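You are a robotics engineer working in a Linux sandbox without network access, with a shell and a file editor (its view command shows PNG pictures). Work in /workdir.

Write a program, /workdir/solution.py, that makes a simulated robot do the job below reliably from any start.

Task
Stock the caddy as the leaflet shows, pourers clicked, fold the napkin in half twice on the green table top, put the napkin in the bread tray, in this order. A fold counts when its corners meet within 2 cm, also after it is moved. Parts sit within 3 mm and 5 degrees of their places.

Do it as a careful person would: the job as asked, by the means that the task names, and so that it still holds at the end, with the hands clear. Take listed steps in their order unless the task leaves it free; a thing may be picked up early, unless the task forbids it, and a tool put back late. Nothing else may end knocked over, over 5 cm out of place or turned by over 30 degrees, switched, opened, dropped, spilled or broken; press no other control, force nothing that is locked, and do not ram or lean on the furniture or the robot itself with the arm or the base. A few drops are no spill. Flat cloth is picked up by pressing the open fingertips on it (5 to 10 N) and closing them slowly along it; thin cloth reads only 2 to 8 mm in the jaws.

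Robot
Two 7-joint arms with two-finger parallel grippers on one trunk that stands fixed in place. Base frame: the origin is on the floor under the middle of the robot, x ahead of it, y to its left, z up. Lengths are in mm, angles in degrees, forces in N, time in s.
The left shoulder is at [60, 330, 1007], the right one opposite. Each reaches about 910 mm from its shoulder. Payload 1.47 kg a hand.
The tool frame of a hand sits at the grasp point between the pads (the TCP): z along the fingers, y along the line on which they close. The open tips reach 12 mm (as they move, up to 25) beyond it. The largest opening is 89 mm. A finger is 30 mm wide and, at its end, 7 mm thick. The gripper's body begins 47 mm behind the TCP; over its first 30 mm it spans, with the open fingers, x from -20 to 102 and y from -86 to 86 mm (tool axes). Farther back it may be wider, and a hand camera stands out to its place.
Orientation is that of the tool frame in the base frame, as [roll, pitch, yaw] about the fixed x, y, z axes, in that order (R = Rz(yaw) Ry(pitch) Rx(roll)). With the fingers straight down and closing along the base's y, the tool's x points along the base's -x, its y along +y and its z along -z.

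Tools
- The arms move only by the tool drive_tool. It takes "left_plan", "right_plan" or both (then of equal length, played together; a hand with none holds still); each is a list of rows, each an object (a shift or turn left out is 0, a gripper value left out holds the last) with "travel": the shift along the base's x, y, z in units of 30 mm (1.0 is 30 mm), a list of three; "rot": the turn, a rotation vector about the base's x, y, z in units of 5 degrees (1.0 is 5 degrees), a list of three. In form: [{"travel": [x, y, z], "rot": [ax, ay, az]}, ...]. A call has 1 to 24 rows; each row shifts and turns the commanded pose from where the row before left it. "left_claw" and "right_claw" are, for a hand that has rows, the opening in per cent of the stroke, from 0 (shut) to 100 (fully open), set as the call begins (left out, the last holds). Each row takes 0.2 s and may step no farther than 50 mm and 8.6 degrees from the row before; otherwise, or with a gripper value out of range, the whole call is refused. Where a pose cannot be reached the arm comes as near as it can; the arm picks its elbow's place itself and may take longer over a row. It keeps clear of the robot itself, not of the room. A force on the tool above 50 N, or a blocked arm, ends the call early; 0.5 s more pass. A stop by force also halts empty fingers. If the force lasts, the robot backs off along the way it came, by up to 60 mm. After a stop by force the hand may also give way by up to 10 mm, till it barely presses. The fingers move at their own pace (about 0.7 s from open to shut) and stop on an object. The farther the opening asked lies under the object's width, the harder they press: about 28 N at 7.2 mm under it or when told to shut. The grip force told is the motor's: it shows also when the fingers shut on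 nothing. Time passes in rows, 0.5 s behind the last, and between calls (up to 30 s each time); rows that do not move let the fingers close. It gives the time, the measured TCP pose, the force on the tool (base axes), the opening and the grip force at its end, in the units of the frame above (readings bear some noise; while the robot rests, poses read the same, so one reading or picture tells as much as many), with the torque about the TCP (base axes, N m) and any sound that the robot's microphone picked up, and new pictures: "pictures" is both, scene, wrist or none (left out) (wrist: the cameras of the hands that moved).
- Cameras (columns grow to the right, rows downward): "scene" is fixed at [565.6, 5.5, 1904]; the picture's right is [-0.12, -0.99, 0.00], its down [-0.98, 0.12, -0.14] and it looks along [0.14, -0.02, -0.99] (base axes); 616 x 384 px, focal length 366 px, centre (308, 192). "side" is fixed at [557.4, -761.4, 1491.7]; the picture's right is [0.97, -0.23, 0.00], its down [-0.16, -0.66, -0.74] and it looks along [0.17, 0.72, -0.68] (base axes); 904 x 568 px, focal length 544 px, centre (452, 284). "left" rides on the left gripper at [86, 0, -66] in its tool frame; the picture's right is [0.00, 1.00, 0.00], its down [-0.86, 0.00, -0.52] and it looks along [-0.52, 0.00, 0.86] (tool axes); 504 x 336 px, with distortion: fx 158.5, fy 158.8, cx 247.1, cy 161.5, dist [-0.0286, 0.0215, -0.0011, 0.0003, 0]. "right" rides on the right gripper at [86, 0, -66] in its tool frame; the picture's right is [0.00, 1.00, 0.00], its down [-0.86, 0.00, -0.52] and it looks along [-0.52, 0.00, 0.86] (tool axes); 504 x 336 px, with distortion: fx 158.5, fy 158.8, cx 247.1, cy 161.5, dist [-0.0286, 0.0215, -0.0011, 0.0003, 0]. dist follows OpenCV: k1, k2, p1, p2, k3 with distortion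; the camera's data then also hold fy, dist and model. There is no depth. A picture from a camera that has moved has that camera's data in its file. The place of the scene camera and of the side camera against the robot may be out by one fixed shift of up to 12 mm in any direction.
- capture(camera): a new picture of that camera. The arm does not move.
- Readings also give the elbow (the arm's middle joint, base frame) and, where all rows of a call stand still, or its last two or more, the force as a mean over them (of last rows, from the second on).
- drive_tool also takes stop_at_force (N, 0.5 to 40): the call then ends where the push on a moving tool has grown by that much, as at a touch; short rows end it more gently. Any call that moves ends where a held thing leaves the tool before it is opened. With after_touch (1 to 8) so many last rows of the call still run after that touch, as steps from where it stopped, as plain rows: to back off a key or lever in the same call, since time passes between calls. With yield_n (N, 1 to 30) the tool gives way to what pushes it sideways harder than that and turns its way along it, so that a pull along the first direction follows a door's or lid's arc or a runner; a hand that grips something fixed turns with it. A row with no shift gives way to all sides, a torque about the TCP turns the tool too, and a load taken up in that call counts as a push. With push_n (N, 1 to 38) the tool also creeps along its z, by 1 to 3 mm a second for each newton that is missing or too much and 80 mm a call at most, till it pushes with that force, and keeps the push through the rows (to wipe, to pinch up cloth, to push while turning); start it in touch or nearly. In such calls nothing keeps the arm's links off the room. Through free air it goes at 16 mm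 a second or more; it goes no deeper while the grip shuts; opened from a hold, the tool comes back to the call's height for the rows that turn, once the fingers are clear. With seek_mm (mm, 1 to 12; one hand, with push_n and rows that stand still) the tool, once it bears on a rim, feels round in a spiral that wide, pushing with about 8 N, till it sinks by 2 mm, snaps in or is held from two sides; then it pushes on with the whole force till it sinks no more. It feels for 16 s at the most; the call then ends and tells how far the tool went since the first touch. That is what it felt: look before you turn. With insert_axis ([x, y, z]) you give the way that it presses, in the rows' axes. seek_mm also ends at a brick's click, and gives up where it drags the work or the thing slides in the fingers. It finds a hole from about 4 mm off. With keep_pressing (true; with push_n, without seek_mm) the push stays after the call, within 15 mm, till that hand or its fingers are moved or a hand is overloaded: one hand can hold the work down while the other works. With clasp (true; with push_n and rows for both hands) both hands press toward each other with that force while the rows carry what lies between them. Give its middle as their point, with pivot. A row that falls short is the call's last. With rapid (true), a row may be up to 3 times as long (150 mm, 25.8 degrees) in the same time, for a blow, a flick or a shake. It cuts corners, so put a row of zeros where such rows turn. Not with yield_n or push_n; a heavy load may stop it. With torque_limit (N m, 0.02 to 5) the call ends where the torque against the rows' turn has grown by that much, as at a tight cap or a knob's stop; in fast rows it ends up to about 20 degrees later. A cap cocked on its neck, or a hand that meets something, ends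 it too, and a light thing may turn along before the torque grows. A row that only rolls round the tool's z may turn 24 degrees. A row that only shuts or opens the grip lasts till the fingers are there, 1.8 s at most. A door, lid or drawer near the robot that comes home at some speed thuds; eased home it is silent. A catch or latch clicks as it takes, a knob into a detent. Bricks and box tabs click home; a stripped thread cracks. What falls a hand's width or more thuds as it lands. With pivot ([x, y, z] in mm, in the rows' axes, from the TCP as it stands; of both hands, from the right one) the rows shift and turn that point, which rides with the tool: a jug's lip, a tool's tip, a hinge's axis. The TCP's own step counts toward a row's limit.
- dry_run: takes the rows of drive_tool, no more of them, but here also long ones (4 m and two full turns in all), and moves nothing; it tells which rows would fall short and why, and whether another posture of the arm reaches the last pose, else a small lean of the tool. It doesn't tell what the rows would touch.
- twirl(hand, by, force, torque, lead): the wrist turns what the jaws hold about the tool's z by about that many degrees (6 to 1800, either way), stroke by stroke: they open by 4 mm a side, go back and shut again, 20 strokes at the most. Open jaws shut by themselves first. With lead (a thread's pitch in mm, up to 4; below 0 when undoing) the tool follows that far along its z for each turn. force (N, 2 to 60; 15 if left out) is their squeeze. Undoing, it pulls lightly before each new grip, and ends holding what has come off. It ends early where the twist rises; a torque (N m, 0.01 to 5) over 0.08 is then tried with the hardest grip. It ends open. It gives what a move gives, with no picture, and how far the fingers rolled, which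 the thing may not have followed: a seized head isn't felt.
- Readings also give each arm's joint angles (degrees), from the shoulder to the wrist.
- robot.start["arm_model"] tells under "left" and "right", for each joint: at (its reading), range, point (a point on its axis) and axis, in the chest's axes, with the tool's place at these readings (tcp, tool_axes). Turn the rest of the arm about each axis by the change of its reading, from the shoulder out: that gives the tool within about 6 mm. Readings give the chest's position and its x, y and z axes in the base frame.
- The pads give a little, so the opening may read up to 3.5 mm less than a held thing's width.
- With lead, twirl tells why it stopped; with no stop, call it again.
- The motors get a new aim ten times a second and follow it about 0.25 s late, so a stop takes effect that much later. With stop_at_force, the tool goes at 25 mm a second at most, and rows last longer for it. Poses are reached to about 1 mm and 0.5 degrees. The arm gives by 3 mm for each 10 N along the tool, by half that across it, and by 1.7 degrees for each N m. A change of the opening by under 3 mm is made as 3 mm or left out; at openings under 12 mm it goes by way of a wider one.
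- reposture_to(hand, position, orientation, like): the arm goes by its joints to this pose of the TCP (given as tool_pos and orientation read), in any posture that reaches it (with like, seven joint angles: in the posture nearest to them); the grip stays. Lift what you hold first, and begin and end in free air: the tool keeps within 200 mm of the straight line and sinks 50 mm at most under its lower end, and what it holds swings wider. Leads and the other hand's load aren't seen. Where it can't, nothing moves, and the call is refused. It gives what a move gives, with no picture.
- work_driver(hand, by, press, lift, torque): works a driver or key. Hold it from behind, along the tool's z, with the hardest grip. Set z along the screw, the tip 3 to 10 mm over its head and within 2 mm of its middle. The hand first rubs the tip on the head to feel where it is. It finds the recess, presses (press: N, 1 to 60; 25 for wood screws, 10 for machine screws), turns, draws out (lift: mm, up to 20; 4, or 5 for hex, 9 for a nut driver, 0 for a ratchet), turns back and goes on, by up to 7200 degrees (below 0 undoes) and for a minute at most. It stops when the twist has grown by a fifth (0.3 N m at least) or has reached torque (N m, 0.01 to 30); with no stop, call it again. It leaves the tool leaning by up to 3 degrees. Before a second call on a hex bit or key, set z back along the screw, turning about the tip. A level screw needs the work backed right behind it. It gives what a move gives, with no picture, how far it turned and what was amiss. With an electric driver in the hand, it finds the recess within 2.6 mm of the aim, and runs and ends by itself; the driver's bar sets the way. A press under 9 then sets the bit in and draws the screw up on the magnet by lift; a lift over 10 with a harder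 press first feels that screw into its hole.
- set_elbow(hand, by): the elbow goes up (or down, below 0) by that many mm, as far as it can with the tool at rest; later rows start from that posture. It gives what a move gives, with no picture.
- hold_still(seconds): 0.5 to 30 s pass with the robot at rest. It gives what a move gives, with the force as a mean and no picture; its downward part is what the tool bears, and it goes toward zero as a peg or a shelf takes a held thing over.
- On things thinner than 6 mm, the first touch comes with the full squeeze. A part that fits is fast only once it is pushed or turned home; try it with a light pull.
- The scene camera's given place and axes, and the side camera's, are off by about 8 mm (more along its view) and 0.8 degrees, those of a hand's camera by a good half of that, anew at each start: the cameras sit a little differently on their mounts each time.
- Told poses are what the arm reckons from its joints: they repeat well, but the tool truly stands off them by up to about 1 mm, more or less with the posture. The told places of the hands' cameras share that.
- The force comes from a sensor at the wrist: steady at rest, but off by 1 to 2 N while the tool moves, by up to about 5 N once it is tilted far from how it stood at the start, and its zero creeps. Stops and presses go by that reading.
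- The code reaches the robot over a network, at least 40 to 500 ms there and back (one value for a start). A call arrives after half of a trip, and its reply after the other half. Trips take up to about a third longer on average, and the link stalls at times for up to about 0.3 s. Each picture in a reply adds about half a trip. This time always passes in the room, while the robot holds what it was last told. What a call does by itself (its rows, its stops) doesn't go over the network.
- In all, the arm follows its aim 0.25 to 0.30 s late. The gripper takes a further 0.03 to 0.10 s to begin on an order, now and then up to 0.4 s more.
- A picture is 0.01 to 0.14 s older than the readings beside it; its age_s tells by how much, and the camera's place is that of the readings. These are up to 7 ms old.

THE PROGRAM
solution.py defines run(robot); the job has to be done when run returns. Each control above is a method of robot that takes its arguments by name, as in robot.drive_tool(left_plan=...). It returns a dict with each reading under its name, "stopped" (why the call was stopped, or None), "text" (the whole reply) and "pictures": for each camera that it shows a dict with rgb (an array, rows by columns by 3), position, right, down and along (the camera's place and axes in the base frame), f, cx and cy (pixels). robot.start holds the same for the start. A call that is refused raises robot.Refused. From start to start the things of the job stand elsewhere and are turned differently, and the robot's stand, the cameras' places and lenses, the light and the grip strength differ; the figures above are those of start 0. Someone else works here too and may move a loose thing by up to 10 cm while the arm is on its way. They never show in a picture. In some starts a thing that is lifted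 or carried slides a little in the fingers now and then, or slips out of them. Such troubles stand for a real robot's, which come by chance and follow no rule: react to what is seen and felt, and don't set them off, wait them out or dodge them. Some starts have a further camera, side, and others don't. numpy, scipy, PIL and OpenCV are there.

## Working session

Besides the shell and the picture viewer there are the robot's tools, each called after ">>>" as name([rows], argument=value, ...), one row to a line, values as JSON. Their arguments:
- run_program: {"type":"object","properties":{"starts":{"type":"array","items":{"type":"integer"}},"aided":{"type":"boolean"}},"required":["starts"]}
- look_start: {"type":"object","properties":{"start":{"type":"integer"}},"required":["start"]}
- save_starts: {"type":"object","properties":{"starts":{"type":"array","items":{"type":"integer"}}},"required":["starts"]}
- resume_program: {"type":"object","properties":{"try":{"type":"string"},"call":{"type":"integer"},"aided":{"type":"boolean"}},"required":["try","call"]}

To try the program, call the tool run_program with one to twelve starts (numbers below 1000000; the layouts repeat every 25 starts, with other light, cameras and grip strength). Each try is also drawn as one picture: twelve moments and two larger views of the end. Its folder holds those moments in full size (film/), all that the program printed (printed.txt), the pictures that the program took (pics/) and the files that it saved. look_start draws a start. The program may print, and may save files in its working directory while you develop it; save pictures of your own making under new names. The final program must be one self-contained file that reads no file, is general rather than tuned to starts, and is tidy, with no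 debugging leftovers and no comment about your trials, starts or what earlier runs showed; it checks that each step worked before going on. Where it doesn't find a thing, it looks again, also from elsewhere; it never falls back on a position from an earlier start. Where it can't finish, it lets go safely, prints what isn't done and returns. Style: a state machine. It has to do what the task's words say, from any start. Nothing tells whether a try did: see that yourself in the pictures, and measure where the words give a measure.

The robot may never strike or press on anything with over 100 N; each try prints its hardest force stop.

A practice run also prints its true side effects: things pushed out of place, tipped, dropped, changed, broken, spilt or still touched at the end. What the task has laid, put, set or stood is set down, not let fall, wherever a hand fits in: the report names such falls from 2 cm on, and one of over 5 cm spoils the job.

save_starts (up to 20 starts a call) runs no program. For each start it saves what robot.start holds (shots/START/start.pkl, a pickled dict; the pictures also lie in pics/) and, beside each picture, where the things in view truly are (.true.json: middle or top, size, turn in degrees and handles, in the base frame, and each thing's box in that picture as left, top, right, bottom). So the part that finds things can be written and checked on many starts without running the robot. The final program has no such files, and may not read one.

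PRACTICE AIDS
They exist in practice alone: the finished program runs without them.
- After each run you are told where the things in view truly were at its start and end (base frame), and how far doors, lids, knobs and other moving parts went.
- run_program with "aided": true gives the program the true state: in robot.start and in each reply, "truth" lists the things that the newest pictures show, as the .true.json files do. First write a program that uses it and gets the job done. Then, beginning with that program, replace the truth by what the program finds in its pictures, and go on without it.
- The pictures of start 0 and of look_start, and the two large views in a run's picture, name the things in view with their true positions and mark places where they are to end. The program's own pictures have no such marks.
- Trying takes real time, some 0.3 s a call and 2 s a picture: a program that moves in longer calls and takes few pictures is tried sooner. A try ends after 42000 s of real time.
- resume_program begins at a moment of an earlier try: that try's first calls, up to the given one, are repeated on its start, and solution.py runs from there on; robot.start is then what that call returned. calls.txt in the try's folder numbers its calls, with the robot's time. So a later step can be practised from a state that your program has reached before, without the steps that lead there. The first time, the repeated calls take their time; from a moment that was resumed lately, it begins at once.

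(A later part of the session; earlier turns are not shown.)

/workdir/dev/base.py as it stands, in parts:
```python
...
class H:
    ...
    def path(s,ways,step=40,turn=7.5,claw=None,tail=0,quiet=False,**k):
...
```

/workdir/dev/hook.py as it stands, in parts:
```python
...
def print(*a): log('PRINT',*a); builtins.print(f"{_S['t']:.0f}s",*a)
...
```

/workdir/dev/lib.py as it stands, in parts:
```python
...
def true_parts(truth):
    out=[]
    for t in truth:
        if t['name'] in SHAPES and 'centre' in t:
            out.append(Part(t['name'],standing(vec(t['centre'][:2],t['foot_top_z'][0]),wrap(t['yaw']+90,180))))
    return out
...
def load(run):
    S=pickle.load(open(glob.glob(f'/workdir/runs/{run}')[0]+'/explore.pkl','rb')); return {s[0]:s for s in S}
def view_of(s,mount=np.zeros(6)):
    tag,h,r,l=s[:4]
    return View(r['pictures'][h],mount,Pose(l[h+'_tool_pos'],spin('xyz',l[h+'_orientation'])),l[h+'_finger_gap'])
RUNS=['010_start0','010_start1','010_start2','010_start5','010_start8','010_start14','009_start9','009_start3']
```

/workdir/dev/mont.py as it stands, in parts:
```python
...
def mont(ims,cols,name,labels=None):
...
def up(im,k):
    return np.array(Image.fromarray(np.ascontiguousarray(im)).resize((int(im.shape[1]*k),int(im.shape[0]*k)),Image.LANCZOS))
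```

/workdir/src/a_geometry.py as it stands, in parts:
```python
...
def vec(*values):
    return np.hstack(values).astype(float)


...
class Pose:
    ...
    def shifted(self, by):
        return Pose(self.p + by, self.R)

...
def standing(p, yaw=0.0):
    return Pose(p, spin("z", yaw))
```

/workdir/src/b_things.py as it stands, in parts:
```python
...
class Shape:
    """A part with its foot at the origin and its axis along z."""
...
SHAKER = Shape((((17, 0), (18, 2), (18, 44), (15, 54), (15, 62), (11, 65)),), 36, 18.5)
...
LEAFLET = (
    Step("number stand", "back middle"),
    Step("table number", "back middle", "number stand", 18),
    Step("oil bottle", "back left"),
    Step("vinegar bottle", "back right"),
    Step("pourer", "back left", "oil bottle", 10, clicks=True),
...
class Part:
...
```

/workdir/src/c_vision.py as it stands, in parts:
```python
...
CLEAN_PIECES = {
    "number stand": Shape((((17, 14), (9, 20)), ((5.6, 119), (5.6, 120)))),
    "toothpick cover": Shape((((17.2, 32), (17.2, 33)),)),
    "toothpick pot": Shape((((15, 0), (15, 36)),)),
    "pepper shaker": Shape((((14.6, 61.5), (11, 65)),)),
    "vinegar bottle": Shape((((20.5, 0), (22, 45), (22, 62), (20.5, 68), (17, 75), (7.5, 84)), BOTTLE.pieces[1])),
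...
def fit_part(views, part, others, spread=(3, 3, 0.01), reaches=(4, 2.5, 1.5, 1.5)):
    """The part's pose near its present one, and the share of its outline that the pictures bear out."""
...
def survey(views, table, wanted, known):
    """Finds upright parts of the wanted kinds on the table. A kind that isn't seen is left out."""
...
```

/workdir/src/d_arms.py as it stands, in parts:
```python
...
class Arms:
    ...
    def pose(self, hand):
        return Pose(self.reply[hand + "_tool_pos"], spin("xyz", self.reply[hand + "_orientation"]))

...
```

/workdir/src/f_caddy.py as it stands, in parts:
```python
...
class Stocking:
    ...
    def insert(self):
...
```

```bash
cd /workdir; cat src/f_caddy.py src/h_run.py dev/hook.py dev/lib.py dev/build.sh
```

```text
# ---------------------------------------------------------------- the caddy's states

TABLE_GUESS = 740.0        # only starts the calibration, which measures the table's height
OVERVIEW = vec(680, -250, 1150)
SURVEY_SPOTS = (((690, -420), (540, -380), (540, -130), (690, -90)),
                ((760, -500), (560, -520), (600, -250), (560, 20), (760, 0)))
LOOK_HEIGHT = 320.0        # of the camera over the table; the hand then clears the stocked caddy
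GIVE = 0.3                 # how far the arm gives, in mm for each N
SPLAY = 0.45               # the share of that by which it also creeps outwards under a downward push


class Stocking:
    """The states that stock the caddy with the right hand. Each returns the next one."""

    hand = "right"

    def __init__(self, arms, afterwards):
        self.arms, self.afterwards = arms, afterwards
        self.steps = list(LEAFLET)
        self.parts = []
        self.tries = Counter()
        self.caddy = self.part = self.plan = self.held = None

    @property
    def step(self):
        return self.steps[0]

    @property
    def table(self):
        return self.caddy.p[2] - CADDY_SIZE[2]

    def attempt(self, what, most):
        """Counts a try at something within the present step."""
        self.tries[what, len(self.steps)] += 1
        if self.tries[what, len(self.steps)] > most:
            raise Trouble(f"could not {what}")

    def others(self):
        return [part for part in self.parts if part is not self.part]

    def obstacles(self):
        return np.vstack([part.skin() for part in self.others()] + [caddy_skin(self.caddy)])

    def seat(self):
        """Where the present step's part is to stand."""
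        mouth = self.caddy.apply(vec(WELLS[self.step.well][:2], 0))
        for part in self.parts:
            if part.seated and part.kind == self.step.onto:
                mouth = vec((mouth[:2] + part.top[:2]) / 2, part.top[2])
        return standing(mouth - self.step.depth * UP, self.caddy.yaw)

    def look_from(self, spot, height=LOOK_HEIGHT, **options):
        """Rises clear of everything and looks straight down on the spot."""
        here, there = self.arms.pose(self.hand), camera_at(vec(spot[:2], self.table + height))
        rise = [here.at_height(there.p[2])] if here.p[2] < there.p[2] - 15 else []
        return self.arms.look(self.hand, *rise, there, **options)

    def follow_caddy(self, view, parts):
        """Keeps the caddy's pose, and that of the parts in it, up to date."""
        caddy, agree, seen = fit_caddy([view], self.caddy, parts)
        if seen > 60 and agree < 0.7 * seen:
            caddy = find_caddy(view, self.caddy.p[2], parts)
        elif agree < 60:
            caddy = None
        if caddy:
            for part in self.parts:
                if part.seated:
                    part.pose = caddy @ self.caddy.inverse() @ part.pose
            self.caddy = caddy

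    def unmoved(self, view):
        """Whether each loose part that the view should show is still there."""
        for part in self.parts:
            share, pixels = likeness(view, part, self.parts)
            if not part.seated and pixels > 40 and share < 0.3:
                print(f"The {part.kind} is not where it was.")
                return False
        return True

    def calibrate_right(self):
        arms = self.arms
        self.attempt("find the caddy", 3)
        aside = (self.tries.total() - 1) * vec(-40, 110, 0)
        views = [arms.look(self.hand, camera_at(OVERVIEW + aside), gap=STROKE)]
        caddy = find_caddy(views[0], TABLE_GUESS + CADDY_SIZE[2], z_known=False)
        if caddy is None:
            return self.calibrate_right
        for offset, heading, tilt in (((-10, 0), 0, 31), ((-40, 55), 50, 31), ((-95, 0), 0, 56), ((-40, -65), -50, 31)):
            views.append(arms.look(self.hand, camera_at(caddy.p + vec(offset, 265), heading, tilt)))
        mount, self.caddy, share = calibrate(views, caddy, np.zeros(6), (20, 20, 20, 5))
        if share < 0.8:
            return self.calibrate_right
        arms.mounts[self.hand] = mount
        return self.calibrate_left

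    def calibrate_left(self):
        arms = self.arms
        self.attempt("calibrate the left camera", 2)
        arms.move(self.hand, rest_pose(self.hand).shifted(vec(0, -90, 0)))
        views = [arms.look("left", camera_at(self.caddy.p + vec(offset, 275), heading, tilt), gap=STROKE)
                 for offset, heading, tilt in (((-70, 175), 0, 35), ((-90, 145), -40, 40), ((-110, 95), -80, 35))]
        arms.move("left", rest_pose("left"))
        mount, _, share = calibrate(views, self.caddy, np.zeros(6), (0.3, 0.3, 0.01, 0.05))
        if share < 0.7:
            return self.calibrate_left
        arms.mounts["left"] = mount
        return self.find_parts

    def find_parts(self):
        """Finds all loose parts anew; what is missing is sought again from other places."""
        self.attempt(f"find the {self.step.kind}", 5)
        seated = [part for part in self.parts if part.seated]
        wanted = [step.kind for step in self.steps]
        for spots in SURVEY_SPOTS:
            views = [self.look_from(spot, LOOK_HEIGHT + 25, gap=STROKE) for spot in spots]
            views.append(self.look_from(OVERVIEW, OVERVIEW[2] - self.table))
            self.follow_caddy(views[-1], seated)
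            loose = survey(views, self.table, wanted, seated)
            if len(loose) == len(wanted):
                break
        self.parts = seated + loose
        return self.choose if any(part.kind == self.step.kind for part in loose) else self.find_parts

    def choose(self):
        """Picks the part for this step, makes sure that all is as known, and plans the transfer."""
        choices = [part for part in self.parts if part.kind == self.step.kind and not part.seated]
        if not choices:
            return self.find_parts
        self.attempt(f"bring the {self.step.kind} to its place", 6)
        view = self.look_from(choices[0].pose.p, gap=choices[0].shape.width + OPENING)
        self.follow_caddy(view, self.parts)
        if not self.unmoved(view):
            return self.find_parts
        ways = []
        for self.part in choices:
            ways += [(plan, self.part) for plan in
                     plan_transfer(self.hand, self.part, self.seat(), self.step.depth, self.obstacles())]
        for self.plan, self.part in sorted(ways, key=lambda way: -way[0].worth):
            pick = grasp_frame(self.part.shape, self.plan.pick_heading, self.plan.tilt).shifted(self.part.pose.p)
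            place = grasp_frame(self.part.shape, self.plan.place_heading, self.plan.tilt).shifted(self.seat().p)
            if self.plan.room > 1 and self.arms.can_reach(self.hand, pick, place.shifted(self.plan.way_out[-1]), place):
                return self.take
        raise Trouble(f"there is no room to take the {self.step.kind}")

    def take(self):
        arms, part, shape = self.arms, self.part, self.part.shape

        def grasp():
            heading = part.pose.yaw if shape.plate else self.plan.pick_heading
            return grasp_frame(shape, heading, self.plan.tilt).shifted(part.pose.p), heading

        hover = grasp()[0].shifted(max(shape.height - shape.grip_low + 10, 35) * UP)
        view = arms.look(self.hand, hover.at_height(arms.pose(self.hand).p[2]), hover)
        pose, share = fit_part([view], part, self.parts)
        if share < 0.45 or np.linalg.norm(pose.p - part.pose.p) > 5 or not self.unmoved(view):
            return self.find_parts
        part.pose = pose
        target, heading = grasp()
        stopped = arms.move(self.hand, target.at_height(hover.p[2]), target.shifted(5 * UP), step=20)
        if not stopped and arms.move(self.hand, target, step=5, stop_at_force=5):
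            arms.shift(self.hand, 0.7 * UP)
        if arms.pose(self.hand).p[2] < target.p[2] + 4:
            arms.stay(self.hand, gap=0)
        if abs(arms.gap(self.hand) - shape.width + 1) > 3:
            arms.stay(self.hand, gap=shape.width + OPENING)
            return self.find_parts
        self.held = arms.pose(self.hand).inverse() @ standing(part.pose.p, heading)
        self.held.p[1] = 0.0
        self.first_look = arms.look(self.hand)
        return self.carry

    def holding(self):
        return self.arms.gap(self.hand) > self.part.shape.width - 4

    def seated_tool(self):
        """The tool's pose at which the held part stands on its seat."""
        seat = self.seat()
        return standing(seat.p, seat.yaw if self.part.shape.plate else self.plan.place_heading) @ self.held.inverse()

    def carry(self):
        arms = self.arms
        start, end = arms.pose(self.hand), self.seated_tool().shifted(self.plan.way_out[1])
        z = carry_height(start, end, self.part.shape, self.held, self.obstacles())
        for poses, step in (([start.shifted(24 * UP)], 8), ([start.at_height(z), end.at_height(z), end], 35)):
            if arms.move(self.hand, *poses, step=step) or not self.holding():
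                return self.lost
        return self.aim

    def aim(self):
        """Looks at the caddy and at the part in the jaws, and brings the part just over its seat."""
        arms = self.arms
        self.attempt(f"seat the {self.step.kind}", 5)
        view = arms.look(self.hand, self.seated_tool().shifted(self.plan.way_out[1]))
        if not self.holding():
            return self.lost
        self.part.pose = view.tool @ self.held
        self.follow_caddy(view, self.parts)
        above = self.seated_tool().shifted(self.plan.way_out[0])
        arms.move(self.hand, above, step=20)
        arms.settle(self.hand, above)
        return self.insert if self.holding() else self.lost

    def insert(self):
        arms, goal, depth = self.arms, self.seated_tool(), self.step.depth
        arms.clicked = False

        def short():
            return arms.pose(self.hand).p[2] - goal.p[2]

        for force in (6, 10, 14):
            if short() > (4 if self.step.clicks else 1.5):
                arms.shift(self.hand, -(short() + 2 + force * GIVE) * UP, step=4, stop_at_force=force)
        if short() > depth - 4:
            arms.stay(self.hand, push_n=10, seek_mm=5, insert_axis=[0, 0, -1])
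        arms.shift(self.hand, max(0.0, arms.force(self.hand)[2] - 1) * GIVE * UP)
        if not self.holding():
            return self.lost
        if short() > depth - 4:
            arms.move(self.hand, goal.shifted(self.plan.way_out[0]), step=10)
            return self.aim
        arms.stay(self.hand, gap=self.part.shape.width + RELEASE)
        foot = (arms.pose(self.hand) @ self.held).p
        self.part.pose = standing(vec(foot[:2], self.seat().p[2]), self.caddy.yaw)
        return self.click if self.step.clicks and not arms.clicked else self.check

    def click(self):
        """Presses the pourer home with the fingertips on its cap, on both sides of the spout."""
        arms = self.arms
        R = facing(self.plan.place_heading, self.plan.tilt)
        cap = self.part.pose.p + (self.part.shape.pieces[0][-1][1] + 2) * UP
        on_cap = Pose(cap - R @ vec(-PAD_WIDTH / 2, 0, tip_reach(13)), R)
        arms.move(self.hand, arms.pose(self.hand).at_height(on_cap.p[2] + 6), on_cap.shifted(6 * UP), step=15)
        arms.stay(self.hand, gap=13)
        arms.move(self.hand, on_cap.shifted(-8 * UP), step=3, stop_at_force=4)
        push, pushed = -UP - SPLAY * towards(bearing(cap - SHOULDERS[self.hand])), 0.0
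        while not arms.clicked and pushed < 20 and arms.force(self.hand)[2] < 40:
            more = float(np.clip((42 - arms.force(self.hand)[2]) * GIVE, 1, 3))
            arms.shift(self.hand, more * push, step=2)
            pushed += more
        arms.shift(self.hand, -pushed * push + 5 * UP, step=8)
        arms.stay(self.hand, gap=self.part.shape.width + RELEASE)
        if arms.clicked:
            return self.check
        self.attempt("click the pourer", 2)
        return self.click

    def check(self):
        """Backs off and looks whether the part stands in its place."""
        arms, part, seat = self.arms, self.part, self.seat()
        here, base = arms.pose(self.hand), self.seated_tool()
        way = [Pose(vec(here.p[:2], base.p[2]) + shift, here.R) for shift in self.plan.way_out]
        arms.move(self.hand, *[pose for pose in way if pose.p[2] > here.p[2]], step=25)
        view = self.look_from(seat.p, max(LOOK_HEIGHT - 20, part.top[2] - self.table + 190), gap=STROKE)
        self.follow_caddy(view, self.parts)
        pose, share = fit_part([view], part, self.parts)
        off = np.linalg.norm(pose.p - self.seat().p)
        if share < 0.4 or off > 3 or likeness(view, part, self.parts)[0] < 0.3:
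            print(f"The {part.kind} is not in its place.")
            return self.find_parts
        part.pose, part.seated = pose, True
        self.steps.pop(0)
        return self.choose if self.steps else self.afterwards

    def lost(self):
        print(f"The {self.step.kind} has left the jaws.")
        self.arms.stay(self.hand, gap=self.part.shape.width + OPENING)
        return self.find_parts


# ---------------------------------------------------------------- the job

def run(robot):
    arms = Arms(robot)
    stocking = Stocking(arms, None)
    arms.reposture("left")
    arms.reposture("right")
    state = stocking.calibrate_right
    try:
        while state:
            state = state()
    except (Trouble, robot.Refused) as trouble:
        print("Not done:", trouble)


# ======== dev hook
import builtins,pickle,traceback,functools,time
_log=open('log.txt','w'); _S={'t':0,'shots':[],'state':'','last':None,'truth':[]}
def log(*a): builtins.print(*[np.round(x,2) if isinstance(x,(np.ndarray,float,np.floating)) else x for x in a],file=_log,flush=True)
def print(*a): log('PRINT',*a); builtins.print(f"{_S['t']:.0f}s",*a)
class Spy:
    def __init__(s,r): s.r=r; s.start=r.start; s.Refused=r.Refused; s.n=0; _S['last']=r.start
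    def __getattr__(s,name):
        def call(**k):
            s.n+=1
            try: r=getattr(s.r,name)(**k)
            except s.r.Refused as e: log('  #%d'%s.n,name,'REFUSED',e); raise
            if name=='capture':
                _S['shots'].append((f"{len(_S['shots'])} {_S['state']}",k['camera'],r,{a:b for a,b in _S['last'].items() if a not in('pictures','truth')})); _S['truth']=r.get('truth') or []
                log('  #%d'%s.n,'shot',len(_S['shots'])-1,k['camera'],*[(t['own_corners']) for t in _S['truth'] if t['name']=='napkin' and 'Fold' in _S['state']])
            elif name=='dry_run':
                if 'short' in r['text']: log('  #%d'%s.n,r['text'][:200])
            else:
                _S['last']=r; _S['t']=r['t']
                for h in ('left','right'):
                    if h+'_plan' in k or k.get('hand')==h:
                        log('  #%d'%s.n,r['t'],h[0],len(k.get(h+'_plan',[])),{a:b for a,b in k.items() if a in('stop_at_force','push_n','seek_mm')} or '',r[h+'_tool_pos'],'F',r[h+'_ft_force'],'gap',r[h+'_finger_gap'],(r['stopped'] or '')[:110],r.get('heard',''),*[l[:150] for l in r['text'].split('\n') if 'short' in l])
            return r
        return call
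def _wrap(name,show):
    f=globals()[name]
    def g(*a,**k):
        r=f(*a,**k)
        try: show(r,*a,**k)
        except Exception: log(traceback.format_exc())
        return r
    globals()[name]=g
def _true(kind,p):
    c=[t for t in _S['truth'] if t['name']==kind and 'centre' in t]
    return min(c,key=lambda t:np.linalg.norm(np.array(t['centre'])-p)) if c else None
def _fp(r,views,part,*a,**k):
    if len(views)==1:
        mid=r[0].apply(part.shape.height/2*UP); t=_true(part.kind,mid)
        log('    fit',part.kind,r[0].p,'moved',r[0].p-part.pose.p,'yaw',r[0].yaw,'share',r[1],*(('err',mid-t['centre'],'tilt',t['tilt'],'yaw',t['yaw']+90) if t else ()))
_wrap('fit_part',_fp)
_wrap('survey',lambda r,*a:log('    survey',*[(p.kind,np.round(p.pose.p[:2]).tolist(),(lambda t:t and round(float(np.linalg.norm(p.pose.p[:2]-t['centre'][:2])),1))(_true(p.kind,p.pose.p))) for p in r]))
_wrap('calibrate',lambda r,*a:log('    calibrate',r[0],r[1].p,r[1].yaw,r[2]))
_wrap('fit_caddy',lambda r,*a:log('    caddy',r[0].p,r[0].yaw,r[1],r[2]))
def _states(cls):
    for n,f in list(vars(cls).items()):
        if callable(f) and f.__code__.co_argcount==1 and n not in('step','table','others','obstacles','seat','holding','seated_tool'):
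            def mk(f,n):
                @functools.wraps(f)
                def g(s):
                    old=_S['state']; _S['state']=f'{cls.__name__}.{n}'
                    log(_S['state'],s.step.kind if getattr(s,'steps',None) else '',*((s.plan,) if n=='take' and cls is Stocking else ()))
                    r=f(s)
                    if n=='aim':
                        mid=s.part.pose.apply(s.part.shape.height/2*UP); t=_true(s.part.kind,mid)
                        if t: log('    INHAND',s.part.kind,'true-belief',t['centre']-mid,'tilt',t['tilt'],'lean',s.part.pose.lean)
                    return r
                return g
            setattr(cls,n,mk(f,n))
for _c in ('Stocking','Folding'):
    if _c in globals(): _states(globals()[_c])
_run=run
def run(robot):
    try: _run(Spy(robot))
    except Exception: log(traceback.format_exc()); builtins.print('CRASH',traceback.format_exc()[-400:])
    pickle.dump(_S['shots'],open('explore.pkl','wb'))
import glob,pickle,json,sys,time
src=''.join(open(f).read() for f in sorted(glob.glob('/workdir/src/[a-z]_*.py')))
exec(compile(src,'src','exec'))
np.set_printoptions(precision=2,suppress=True,linewidth=160)
def true_parts(truth):
    out=[]
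    for t in truth:
        if t['name'] in SHAPES and 'centre' in t:
            out.append(Part(t['name'],standing(vec(t['centre'][:2],t['foot_top_z'][0]),wrap(t['yaw']+90,180))))
    return out
def layout(s):
    seen={}
    for f in glob.glob(f'/workdir/shots/{s%25}/pics/*.true.json'):
        T=json.load(open(f)); T=T if isinstance(T,list) else T.get('things',T)
        for t in T:
            if 'centre' in t: seen[(t['name'],tuple(t['centre']))]=t
    return list(seen.values())
sys.path.insert(0,'/workdir/dev')
from mont import mont,up
def load(run):
    S=pickle.load(open(glob.glob(f'/workdir/runs/{run}')[0]+'/explore.pkl','rb')); return {s[0]:s for s in S}
def view_of(s,mount=np.zeros(6)):
    tag,h,r,l=s[:4]
    return View(r['pictures'][h],mount,Pose(l[h+'_tool_pos'],spin('xyz',l[h+'_orientation'])),l[h+'_finger_gap'])
RUNS=['010_start0','010_start1','010_start2','010_start5','010_start8','010_start14','009_start9','009_start3']
#!/bin/bash
cd /workdir; cat src/[a-z]_*.py "$@" > solution.py; python3 -m pyflakes solution.py 2>/dev/null; python3 -c "import ast;ast.parse(open('solution.py').read())"; wc -l solution.py
```

```bash
cd /workdir; cat /tmp/t2.py; echo ------; cat /tmp/t3.py
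```

```text
import sys; sys.path.insert(0,'dev')
from lib import *
CAL=pickle.load(open('dev/cal.pkl','rb'))
for run in RUNS:
    D=load(run); m=CAL[run][0]
    T=true_parts(D['ov0'][2]['truth']); t0=time.time()
    F=survey([view_of(D[t],m) for t in ('ov0','ov1','ov2','ov3') if t in D],740.3,[s.kind for s in LEAFLET],[])
    o=[]
    for f in F:
        t=min([t for t in T if t.kind==f.kind],key=lambda t:np.linalg.norm(t.pose.p-f.pose.p)); e=np.linalg.norm(f.pose.p-t.pose.p)
        o.append('%s%s %s'%(f.kind.split()[-1 if f.kind[0] in 'tn' else 0],""))
    print(run[4:],len(F),' | '.join(o),round(time.time()-t0,1))
------
import sys; sys.path.insert(0,'dev')
from lib import *
CAL=pickle.load(open('dev/cal.pkl','rb'))
E=[]
for run in RUNS[:6]:
    D=load(run); m=CAL[run][0]; caddy=standing(*CAL[run][1]); row=[]
    P=true_parts(D['ov0'][2]['truth']); off=caddy.p-[810,-225,762]
    for p in P: p.pose=p.pose.shifted(off)
    for n,s in enumerate(LEAFLET):
        part=[p for p in P if p.kind==s.kind and not p.seated][0]; others=[p for p in P if p is not part]
        vh,vl,vs,vo,vp,vr=[view_of(D[f'{n} {t}'],m) for t in ('hover','look','shut','off','pre','left')]
        ph,qh=fit_part([vh],part,others); pl,ql=fit_part([vl],part,others); lk=likeness(vh,part,others)[0]
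        held=vs.tool.inverse()@ph
        hp=Part(s.kind,vo.tool@held)
        c,ag,seen=fit_caddy([vo],caddy,others+[hp])
        tr=min([t for t in D[f'{n} pre'][2]['truth'] if t['name']==s.kind],key=lambda t:-t['centre'][2])
        if s.onto:
            base=[p for p in P if p.kind==s.onto][0]; seat=base.top-s.depth*UP
            tb=[t for t in D[f'{n} pre'][2]['truth'] if t['name']==s.onto]; ts=vec(tb[0]['centre'][:2]) if tb else seat[:2]*np.nan
        else:
            seat=c.apply(vec(WELLS[s.well][:2],-14)); ts=vec([t for t in D[f'{n} pre'][2]['truth'] if t['name']=='cruet caddy'][0]['centre'][:2])+WELLS[s.well][:2]
        mid=(vp.tool@held).apply(part.shape.height/2*UP)
        e=(mid[:2]-seat[:2])-(vec(tr['centre'][:2])-ts)
        part.pose=standing(seat); part.seated=True
        ps,qs=fit_part([vr],part,others); tl=min([t for t in D[f'{n} left'][2]['truth'] if t['name']==s.kind],key=lambda t:np.linalg.norm(vec(t['centre'][:2])-seat[:2]))
        part.pose=ps
        row.append(np.r_[e,(ph.p-pl.p)[:2],qh,ql,lk,(c.p-caddy.p)[:2],ag/max(seen,1),ag,ps.p[:2]-off[:2]-tl['centre'][:2],qs,ph.yaw-pl.yaw])
    E.append(row)
E=np.array(E)
print('ex ey | hover-look x y | qh ql like | caddy dx dy q n | seated ex ey q | dyaw')
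for n,s in enumerate(LEAFLET):
    print(s.kind); print('  mean',np.nanmean(E[:,n],0)); print('  std ',np.nanstd(E[:,n],0))
```

```bash
cd /workdir; cat dev/base.py dev/e3.py dev/show.py dev/mont.py
```

```text
import numpy as np, cv2, pickle, math
from scipy.spatial.transform import Rotation as Rot
def rpy(o): return Rot.from_euler('xyz',o,degrees=True).as_matrix()
def gf(heading=0.,tilt=0.,flip=True):
    R=np.diag([1.,-1.,-1.]) if flip else np.diag([-1.,1.,-1.])
    return Rot.from_euler('z',heading,degrees=True).as_matrix()@Rot.from_euler('y',-tilt,degrees=True).as_matrix()@R
class H:
    def __init__(s,robot):
        s.r=robot; s.last=robot.start; s.shots=[]
        s.cmd={h:s.pose(h) for h in ('left','right')}
    def pose(s,h): return np.array(s.last[h+'_tool_pos'],float), rpy(s.last[h+'_orientation'])
    def sync(s):
        s.cmd={h:s.pose(h) for h in ('left','right')}
    def path(s,ways,step=40,turn=7.5,claw=None,tail=0,quiet=False,**k):
        # ways: {hand:[(p,R),...]}
        rows={h:[] for h in ways}
        cur={h:s.cmd[h] for h in ways}
        for i in range(len(next(iter(ways.values())))):
            n=1;D={}
            for h in ways:
                p,R=ways[h][i]; p=np.array(p,float)
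                if R is None: R=cur[h][1]
                d=p-cur[h][0]; rv=Rot.from_matrix(R@cur[h][1].T).as_rotvec(degrees=True)
                n=int(max(n,np.ceil(np.linalg.norm(d)/step),np.ceil(np.linalg.norm(rv)/turn))); D[h]=(d,rv); cur[h]=(p,R)
            for h in ways: rows[h]+=[{'travel':(D[h][0]/n/30).tolist(),'rot':(D[h][1]/n/5).tolist()}]*n
        for h in ways: rows[h]+=[{'travel':[0,0,0]}]*tail
        N=len(rows[h])
        for i in range(0,N,24):
            a={h+'_plan':rows[h][i:i+24] for h in ways}
            if claw is not None:
                for h in ways: a[h+'_claw']=claw
            s.last=s.r.drive_tool(**a,**k)
            if s.last['stopped']: print('STOP',s.last['stopped']); break
        for h in ways:
            p1,R1=s.pose(h)
            if not quiet: print(h[0],'t',s.last['t'],'p',np.round(p1,1),'err',np.round(p1-cur[h][0],1),round(np.degrees(Rot.from_matrix(R1@cur[h][1].T).magnitude()),2),'F',s.last[h+'_ft_force'],'gap',s.last[h+'_finger_gap'],s.last[h+'_finger_force'])
            s.cmd[h]=cur[h]
            if s.last['stopped'] or k.get('push_n') or np.linalg.norm(p1-cur[h][0])>8: s.cmd[h]=(p1,cur[h][1])
        return s.last
    def go(s,h,p,R=None,**k): return s.path({h:[(p,R)]},**k)
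    def stay(s,hs,n=1,**k): return s.path({h:[s.cmd[h]] for h in hs},tail=n-1,**k)
    def snap(s,c,tag=''):
        r=s.r.capture(camera=c); s.shots.append((tag,c,r,s.last))
        for t in r.get('truth',[]) or []:
            if t['name']=='napkin': print('  nap',tag,t.get('own_corners'),t.get('lies_open'),t.get('top_z'))
        return r
    def save(s): pickle.dump([(t,c,r,{k:v for k,v in l.items() if k!='pictures'}) for t,c,r,l in s.shots],open('explore.pkl','wb'))
    def repost(s,h,p,R,like):
        o=Rot.from_matrix(R).as_euler('xyz',degrees=True)
        s.last=s.r.reposture_to(hand=h,position=[float(v) for v in p],orientation=[float(v) for v in o],like=like)
        print('repost',h,s.last['t'],s.last[h+'_tool_pos'],s.last[h+'_joint angles'],s.last['stopped'])
        s.cmd[h]=(np.array(p,float),R)
    def home(s):
        for h,y in (('left',330),('right',-330)):
            s.repost(h,[480,y,1080],gf(0,0),[0,-5,0,105,0,75,0])
    def nap(s):
        return np.array([t for t in s.shots[-1][2]['truth'] if t['name']=='napkin'][0]['own_corners'])
def RY(a): return Rot.from_euler('y',-a,degrees=True).as_matrix()
def RX(a): return Rot.from_euler('x',a,degrees=True).as_matrix()
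def tip(p,R): return (np.array(p,float)-R[:,2]*25,R)
KEY={451.3:9,435.0:15,429.6:24,382.6:20,437.4:2,453.8:23}
import builtins
_log=open('log.txt','w')
def print(*a,**k): builtins.print(*a,file=_log,flush=True)
def RZ(a): return Rot.from_euler('z',a,degrees=True).as_matrix()
def run(robot):
    h=H(robot); B=('left','right')
    rot2,fold2={9:(0,1),15:(1,0),24:(0,0),20:(1,1)}[KEY[robot.start['left_tool_pos'][0]]]
    builtins.print('two-hand turn',rot2,'two-hand fold2',fold2)
    h.home()
    Rs={'left':gf(90,0),'right':gf(-90,0)}
    def slide(pts,d,R):
        hs=list(pts)
        h.path({k:[tip([*pts[k],800],R[k]),tip([*pts[k],746],R[k])] for k in hs},claw=0)
        h.stay(hs,2,push_n=5,insert_axis=[0,0,-1])
        h.path({k:[(h.cmd[k][0]+[*d,0],None)] for k in hs},push_n=5,step=15,insert_axis=[0,0,-1])
        h.path({k:[(h.cmd[k][0]+[0,0,35],None)] for k in hs}); h.sync()
    def take(ys,R,T=45,claw=50):
        hs=list(ys)
        h.path({k:[tip([465,ys[k],780],RY(T)@R[k]),tip([465,ys[k],735],RY(T)@R[k]),tip([494,ys[k],741],RY(T)@R[k])] for k in hs},claw=claw,step=25)
        h.stay(hs,1,claw=0); h.snap(hs[0],'pinch')
    def fold(ys,R,T=45):
        hs=list(ys)
        h.path({k:[tip([490,ys[k],770],RY(T)@R[k]),tip([450,ys[k],840],RY(T)@R[k]),tip([545,ys[k],885],RY(T/2)@R[k])] for k in hs},step=22)
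        h.snap('side','top'); c=h.nap(); far=c[c[:,2]<750]; 
        X={k:far[np.argmin(abs(far[:,1]-ys[k]))][0] for k in hs}
        dy=far[:,1].max()/2+far[:,1].min()/2-c[c[:,2]>750][:,1].max()/2-c[c[:,2]>750][:,1].min()/2
        h.path({k:[tip([X[k]-80,ys[k]+dy/2,820],R[k]),tip([X[k]-20,ys[k]+dy,754],R[k])] for k in hs},step=22)
        h.snap('side','end')
        h.stay(hs,1,claw=40)
        h.path({k:[(h.cmd[k][0]+[0,0,70],None)] for k in hs},step=30)
    h.path({k:[tip([590,y,900],Rs[k])] for k,y in (('left',250),('right',-40))},claw=0)
    slide({'left':(590,250),'right':(590,-40)},(-78,-10),Rs)
    ys={'left':252,'right':-58}
    take(ys,Rs); fold(ys,Rs)
    if rot2:
        R={'left':RX(15)@Rs['left'],'right':RY(15)@RX(15)@Rs['right']}; R['left']=Rs['left']
        C=np.array([650,92])
        P=lambda a:{'left':C+RZ(a)[:2,:2]@[0,90],'right':C+RZ(a)[:2,:2]@[0,-90]}
        h.path({k:[tip([*P(0)[k],800],R[k]),tip([*P(0)[k],747],R[k])] for k in B},claw=0)
        h.snap('side','fold1')
        h.stay(B,2,push_n=5,insert_axis=[0,0,-1])
        z={k:h.cmd[k][0]-[*P(0)[k],0] for k in B}
        h.path({k:[(z[k]+[*P(a)[k],0],(RZ(a)@R[k]) if k=='left' else R[k]) for a in np.linspace(0,-91,14)[1:]] for k in B},push_n=5,insert_axis=[0,0,-1])
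        h.path({k:[(h.cmd[k][0]+[0,0,50],None)] for k in B}); h.sync()
        h.path({k:[tip([560,y,850],Rs[k])] for k,y in (('left',250),('right',-60))})
    else:
        h.path({'right':[tip([560,-150,900],Rs['right'])],'left':[([650,92,820],gf(0,0))]},claw=100)
        h.snap('side','fold1')
        h.go('left',[650,92,758]); h.stay(['left'],2,push_n=7)
        h.path({'left':[(h.cmd['left'][0],gf(-91,0))]},push_n=7)
        h.go('left',h.cmd['left'][0]+[0,0,60]); h.sync()
        h.path({'left':[([600,200,850],gf(0,0)),tip([560,250,850],Rs['left'])]})
    h.snap('side','turned'); c=h.nap()
    near=c[c[:,0]<640]; x0=near[:,0].mean(); y0=near[:,1].mean()
    R2={'left':RX(-18)@Rs['left'],'right':RX(18)@Rs['right']}
    if abs(x0-483)>4:
        slide({'left':(560,y0+80)},(483-x0,0),Rs)
        h.snap('side','slid')
    if fold2:
        ys={'left':y0+145,'right':y0+16}; take(ys,R2); fold(ys,R2)
        h.go('right',*tip([520,-200,950],Rs['right']))
    else:
        h.go('right',*tip([520,-200,950],Rs['right']))
        ys={'left':y0+80}; take(ys,Rs); fold(ys,Rs)
    h.go('left',*tip([560,y0+80,870],Rs['left']))
    h.snap('side','fold2');h.snap('left','fold2'); c=h.nap()
    slide({'left':(c[:,0].mean()-100,y0+80)},(483+160-c[:,0].mean(),0),Rs)
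    h.snap('left','over')
    take({'left':y0+80},Rs,claw=65)
    h.path({'left':[tip([490,y0+80,790],RY(45)@Rs['left']),tip([540,y0+80,880],RY(35)@Rs['left']),tip([600,y0+80,950],RY(25)@Rs['left'])]},step=22)
    h.snap('side','hang')
    tr=[t for t in robot.start['truth'] if t['name']=='bread tray' and 'top' in t][0]
    a=tr['yaw']+90; u=RZ(a)[:,0]; C=np.array([*tr['top'][:2],0]); R=RZ(a)@RY(25)@Rs['left']
    h.path({'left':[tip(C+u*75+[0,0,950],R),tip(C+u*75+[0,0,905],R)]},step=25)
    h.snap('side','over tray')
    h.path({'left':[tip(C+u*20+[0,0,860],R),tip(C-u*35+[0,0,805],R),tip(C-u*62+[0,0,760],R)]},step=15)
    h.snap('side','down')
    h.stay(['left'],1,claw=25)
    h.path({'left':[(h.cmd['left'][0]-R[:,2]*50,None),([*(C[:2]-[40,0]),900],gf(0,30))]})
    h.snap('side','done');h.snap('left','done')
    h.save()
import sys,glob; sys.path.insert(0,'/workdir/dev')
from mont import *
import cv2
run=sorted(glob.glob('/workdir/runs/*'))[-1] if len(sys.argv)<2 or sys.argv[1]=='-' else glob.glob(f'/workdir/runs/{sys.argv[1]}*')[0]
S=pickle.load(open(run+'/explore.pkl','rb'))
if len(sys.argv)>2: S=eval('S['+sys.argv[2]+']')
ims=[]
for t,c,r,l in S:
    p=r['pictures'][c]; im=p['rgb']
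    if c in('side','scene'):
        d=np.array([690,100,760])-p['position']; z=d@p['along']; u=p['cx']+p['f']*(d@p['right'])/z; v=p['cy']+p['f']*(d@p['down'])/z
        k=504/(p['f']*720/z)
        im=cv2.warpAffine(im,np.array([[k,0,252-k*u],[0,k,168-k*v]]),(504,336),flags=cv2.INTER_CUBIC)
    ims.append(im)
mont(ims,3,'a',[f'{t} {c}' for t,c,r,l in S])
import pickle,sys,numpy as np
from PIL import Image, ImageDraw
def mont(ims,cols,name,labels=None):
    w=max(i.shape[1] for i in ims);h=max(i.shape[0] for i in ims)
    rows=(len(ims)+cols-1)//cols
    M=Image.new('RGB',(w*cols,h*rows))
    d=ImageDraw.Draw(M)
    for k,i in enumerate(ims):
        M.paste(Image.fromarray(np.ascontiguousarray(i)),((k%cols)*w,(k//cols)*h))
        if labels: d.text(((k%cols)*w+3,(k//cols)*h+3),str(labels[k]),fill=(255,255,0))
    M.save(f'/workdir/view/{name}.png')
def up(im,k):
    return np.array(Image.fromarray(np.ascontiguousarray(im)).resize((int(im.shape[1]*k),int(im.shape[0]*k)),Image.LANCZOS))
```

```bash
cd /workdir; cat > /tmp/t2.py <<'E'
import sys; sys.path.insert(0,'dev')
from lib import *
CAL=pickle.load(open('dev/cal.pkl','rb'))
for run in RUNS:
    D=load(run); m=CAL[run][0]
    T=true_parts(D['ov0'][2]['truth']); t0=time.time()
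    F=survey([view_of(D[t],m) for t in ('ov0','ov1','ov2','ov3') if t in D],740.3,[s.kind for s in LEAFLET],[])
    o=[]
    for f in F:
        t=min([t for t in T if t.kind==f.kind],key=lambda t:np.linalg.norm(t.pose.p-f.pose.p)); e=np.linalg.norm(f.pose.p-t.pose.p)
        o.append('%s %.1f'%(f.kind.split()[-1 if f.kind[0] in 'tn' else 0][:5],e))
    print(run[4:],len(F),' | '.join(o),round(time.time()-t0,1))
E
python3 /tmp/t2.py
cat > /tmp/t4.py <<'E'
import sys; sys.path.insert(0,'dev')
from lib import *
CAL=pickle.load(open('dev/cal.pkl','rb'))
data=[]
for run in RUNS[:6]:
    D=load(run); m=CAL[run][0]; caddy=standing(*CAL[run][1])
    P=true_parts(D['ov0'][2]['truth']); off=caddy.p-[810,-225,762]
    for p in P: p.pose=p.pose.shifted(off)
    part=[p for p in P if p.kind=='pepper shaker'][0]
    tl=[t for t in D['9 left'][2]['truth'] if t['name']=='pepper shaker'][0]
    seated=Part('pepper shaker',standing(vec(tl['centre'][:2],748)+off))
    data.append((view_of(D['9 hover'],m),view_of(D['9 look'],m),view_of(D['9 left'],m),part,seated))
for name,sh in {'full':SHAKER,'cap':Shape((((14.6, 61.5), (11, 65)),)),'c2':Shape((((15, 55), (15,62), (11, 65)),)),'c3':Shape((((14.5, 57), (14.5,61), (11, 64)),)),'c4':Shape((((14, 58), (14,63)),)),'f2':Shape((((16.5, 0), (17.5, 2), (17.5, 44), (14.6, 54), (14.6, 62), (11, 65)),)),'f3':Shape((((17.5, 20), (17.7, 44), (14.6, 54), (14.6, 62), (11, 65)),))}.items():
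    CLEAN_PIECES['pepper shaker']=sh; R=[]
    for vh,vl,vs,part,seated in data:
        row=[]
        for v,p in ((vh,part),(vl,part),(vs,seated)):
            q,s=fit_part([v],p,[]); row+= [*(q.p-p.pose.p)[:2],s]
        R.append(row)
    print(name,np.mean(R,0),'\n   ',np.std(R,0))
mont([up(d[0].tone[100:260,170:330].__mul__(150).clip(0,255).astype(np.uint8),3) for d in data],3,'a')
E
python3 /tmp/t4.py
```

```text
start0 10 oil 0.9 | vineg 0.9 | pot 1.2 | numbe 0.5 | salt 0.8 | peppe 0.6 | stand 1.3 | cover 0.9 | poure 0.6 | poure 1.2 2.5
start1 10 oil 2.3 | vineg 2.2 | pot 2.1 | numbe 2.1 | salt 1.4 | peppe 2.4 | stand 2.1 | cover 2.2 | poure 0.8 | poure 1.0 2.3
start2 10 oil 2.1 | vineg 1.7 | pot 2.0 | numbe 1.6 | salt 1.0 | peppe 1.5 | stand 1.5 | cover 2.0 | poure 1.6 | poure 1.6 2.3
start5 10 oil 1.4 | vineg 2.6 | pot 1.4 | numbe 2.4 | salt 1.8 | peppe 1.1 | stand 1.9 | cover 2.6 | poure 2.6 | poure 2.6 2.4
start8 10 oil 2.1 | vineg 2.0 | pot 2.4 | numbe 1.5 | salt 1.9 | peppe 2.2 | stand 1.9 | cover 1.2 | poure 1.3 | poure 2.0 2.6
start14 10 oil 1.4 | vineg 1.7 | pot 2.8 | numbe 1.7 | salt 1.8 | peppe 1.7 | stand 1.8 | cover 1.7 | poure 2.0 | poure 2.0 2.4
start9 10 oil 1.3 | vineg 1.0 | pot 1.6 | numbe 1.7 | salt 0.8 | peppe 2.1 | stand 1.5 | cover 1.7 | poure 0.4 | poure 1.1 1.9
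start3 10 oil 1.2 | vineg 1.8 | pot 2.6 | numbe 3.0 | salt 2.1 | peppe 1.6 | stand 1.0 | cover 1.9 | poure 1.9 | poure 1.4 1.9
full [ 0.14  0.1   0.77 -1.33 -0.29  0.57 -1.65 -0.38  0.63] 
    [0.23 0.39 0.11 0.24 0.57 0.09 2.08 0.73 0.13]
cap [ 0.08 -0.14  0.65  1.25 -0.22  0.64  0.19 -1.5   0.64] 
    [0.38 0.65 0.1  0.96 0.79 0.1  0.3  0.55 0.05]
c2 [ 0.08  0.08  0.85  0.43 -0.15  0.85 -0.21 -0.32  0.88] 
    [0.24 0.43 0.05 0.66 0.57 0.09 0.3  0.53 0.07]
c3 [-0.14 -0.19  0.57  1.95 -0.1   0.62  0.36 -1.55  0.64] 
    [0.47 0.83 0.04 1.38 0.88 0.09 0.62 0.4  0.06]
c4 [ 0.16 -0.63  0.5   3.04  0.1   0.64  0.94 -1.71  0.66] 
    [0.7  0.98 0.03 0.36 0.42 0.08 0.91 0.52 0.02]
f2 [-0.23 -0.03  0.74 -0.61 -0.12  0.7  -0.91 -0.15  0.71] 
    [0.28 0.52 0.09 0.33 0.46 0.08 0.22 0.52 0.06]
f3 [-0.72 -0.05  0.81 -0.69 -0.09  0.65 -1.37 -0.37  0.67] 
    [1.01 0.5  0.11 0.53 0.44 0.07 1.12 0.76 0.11]
```

```bash
cd /workdir; sed -i 's/Shape((((14.6, 61.5), (11, 65)),))/Shape((((15, 55), (15, 62), (11, 65)),))/' src/c_vision.py; python3 /tmp/t2.py | cut -c1-20; dev/build.sh dev/hook.py
```

```text
start0 10 oil 0.9 | 
start1 10 oil 2.3 | 
start2 10 oil 2.1 | 
start5 10 oil 1.4 | 
start8 10 oil 2.1 | 
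start14 10 oil 1.4 |
start9 10 oil 1.3 | 
start3 10 oil 1.2 | 
1147 solution.py
```

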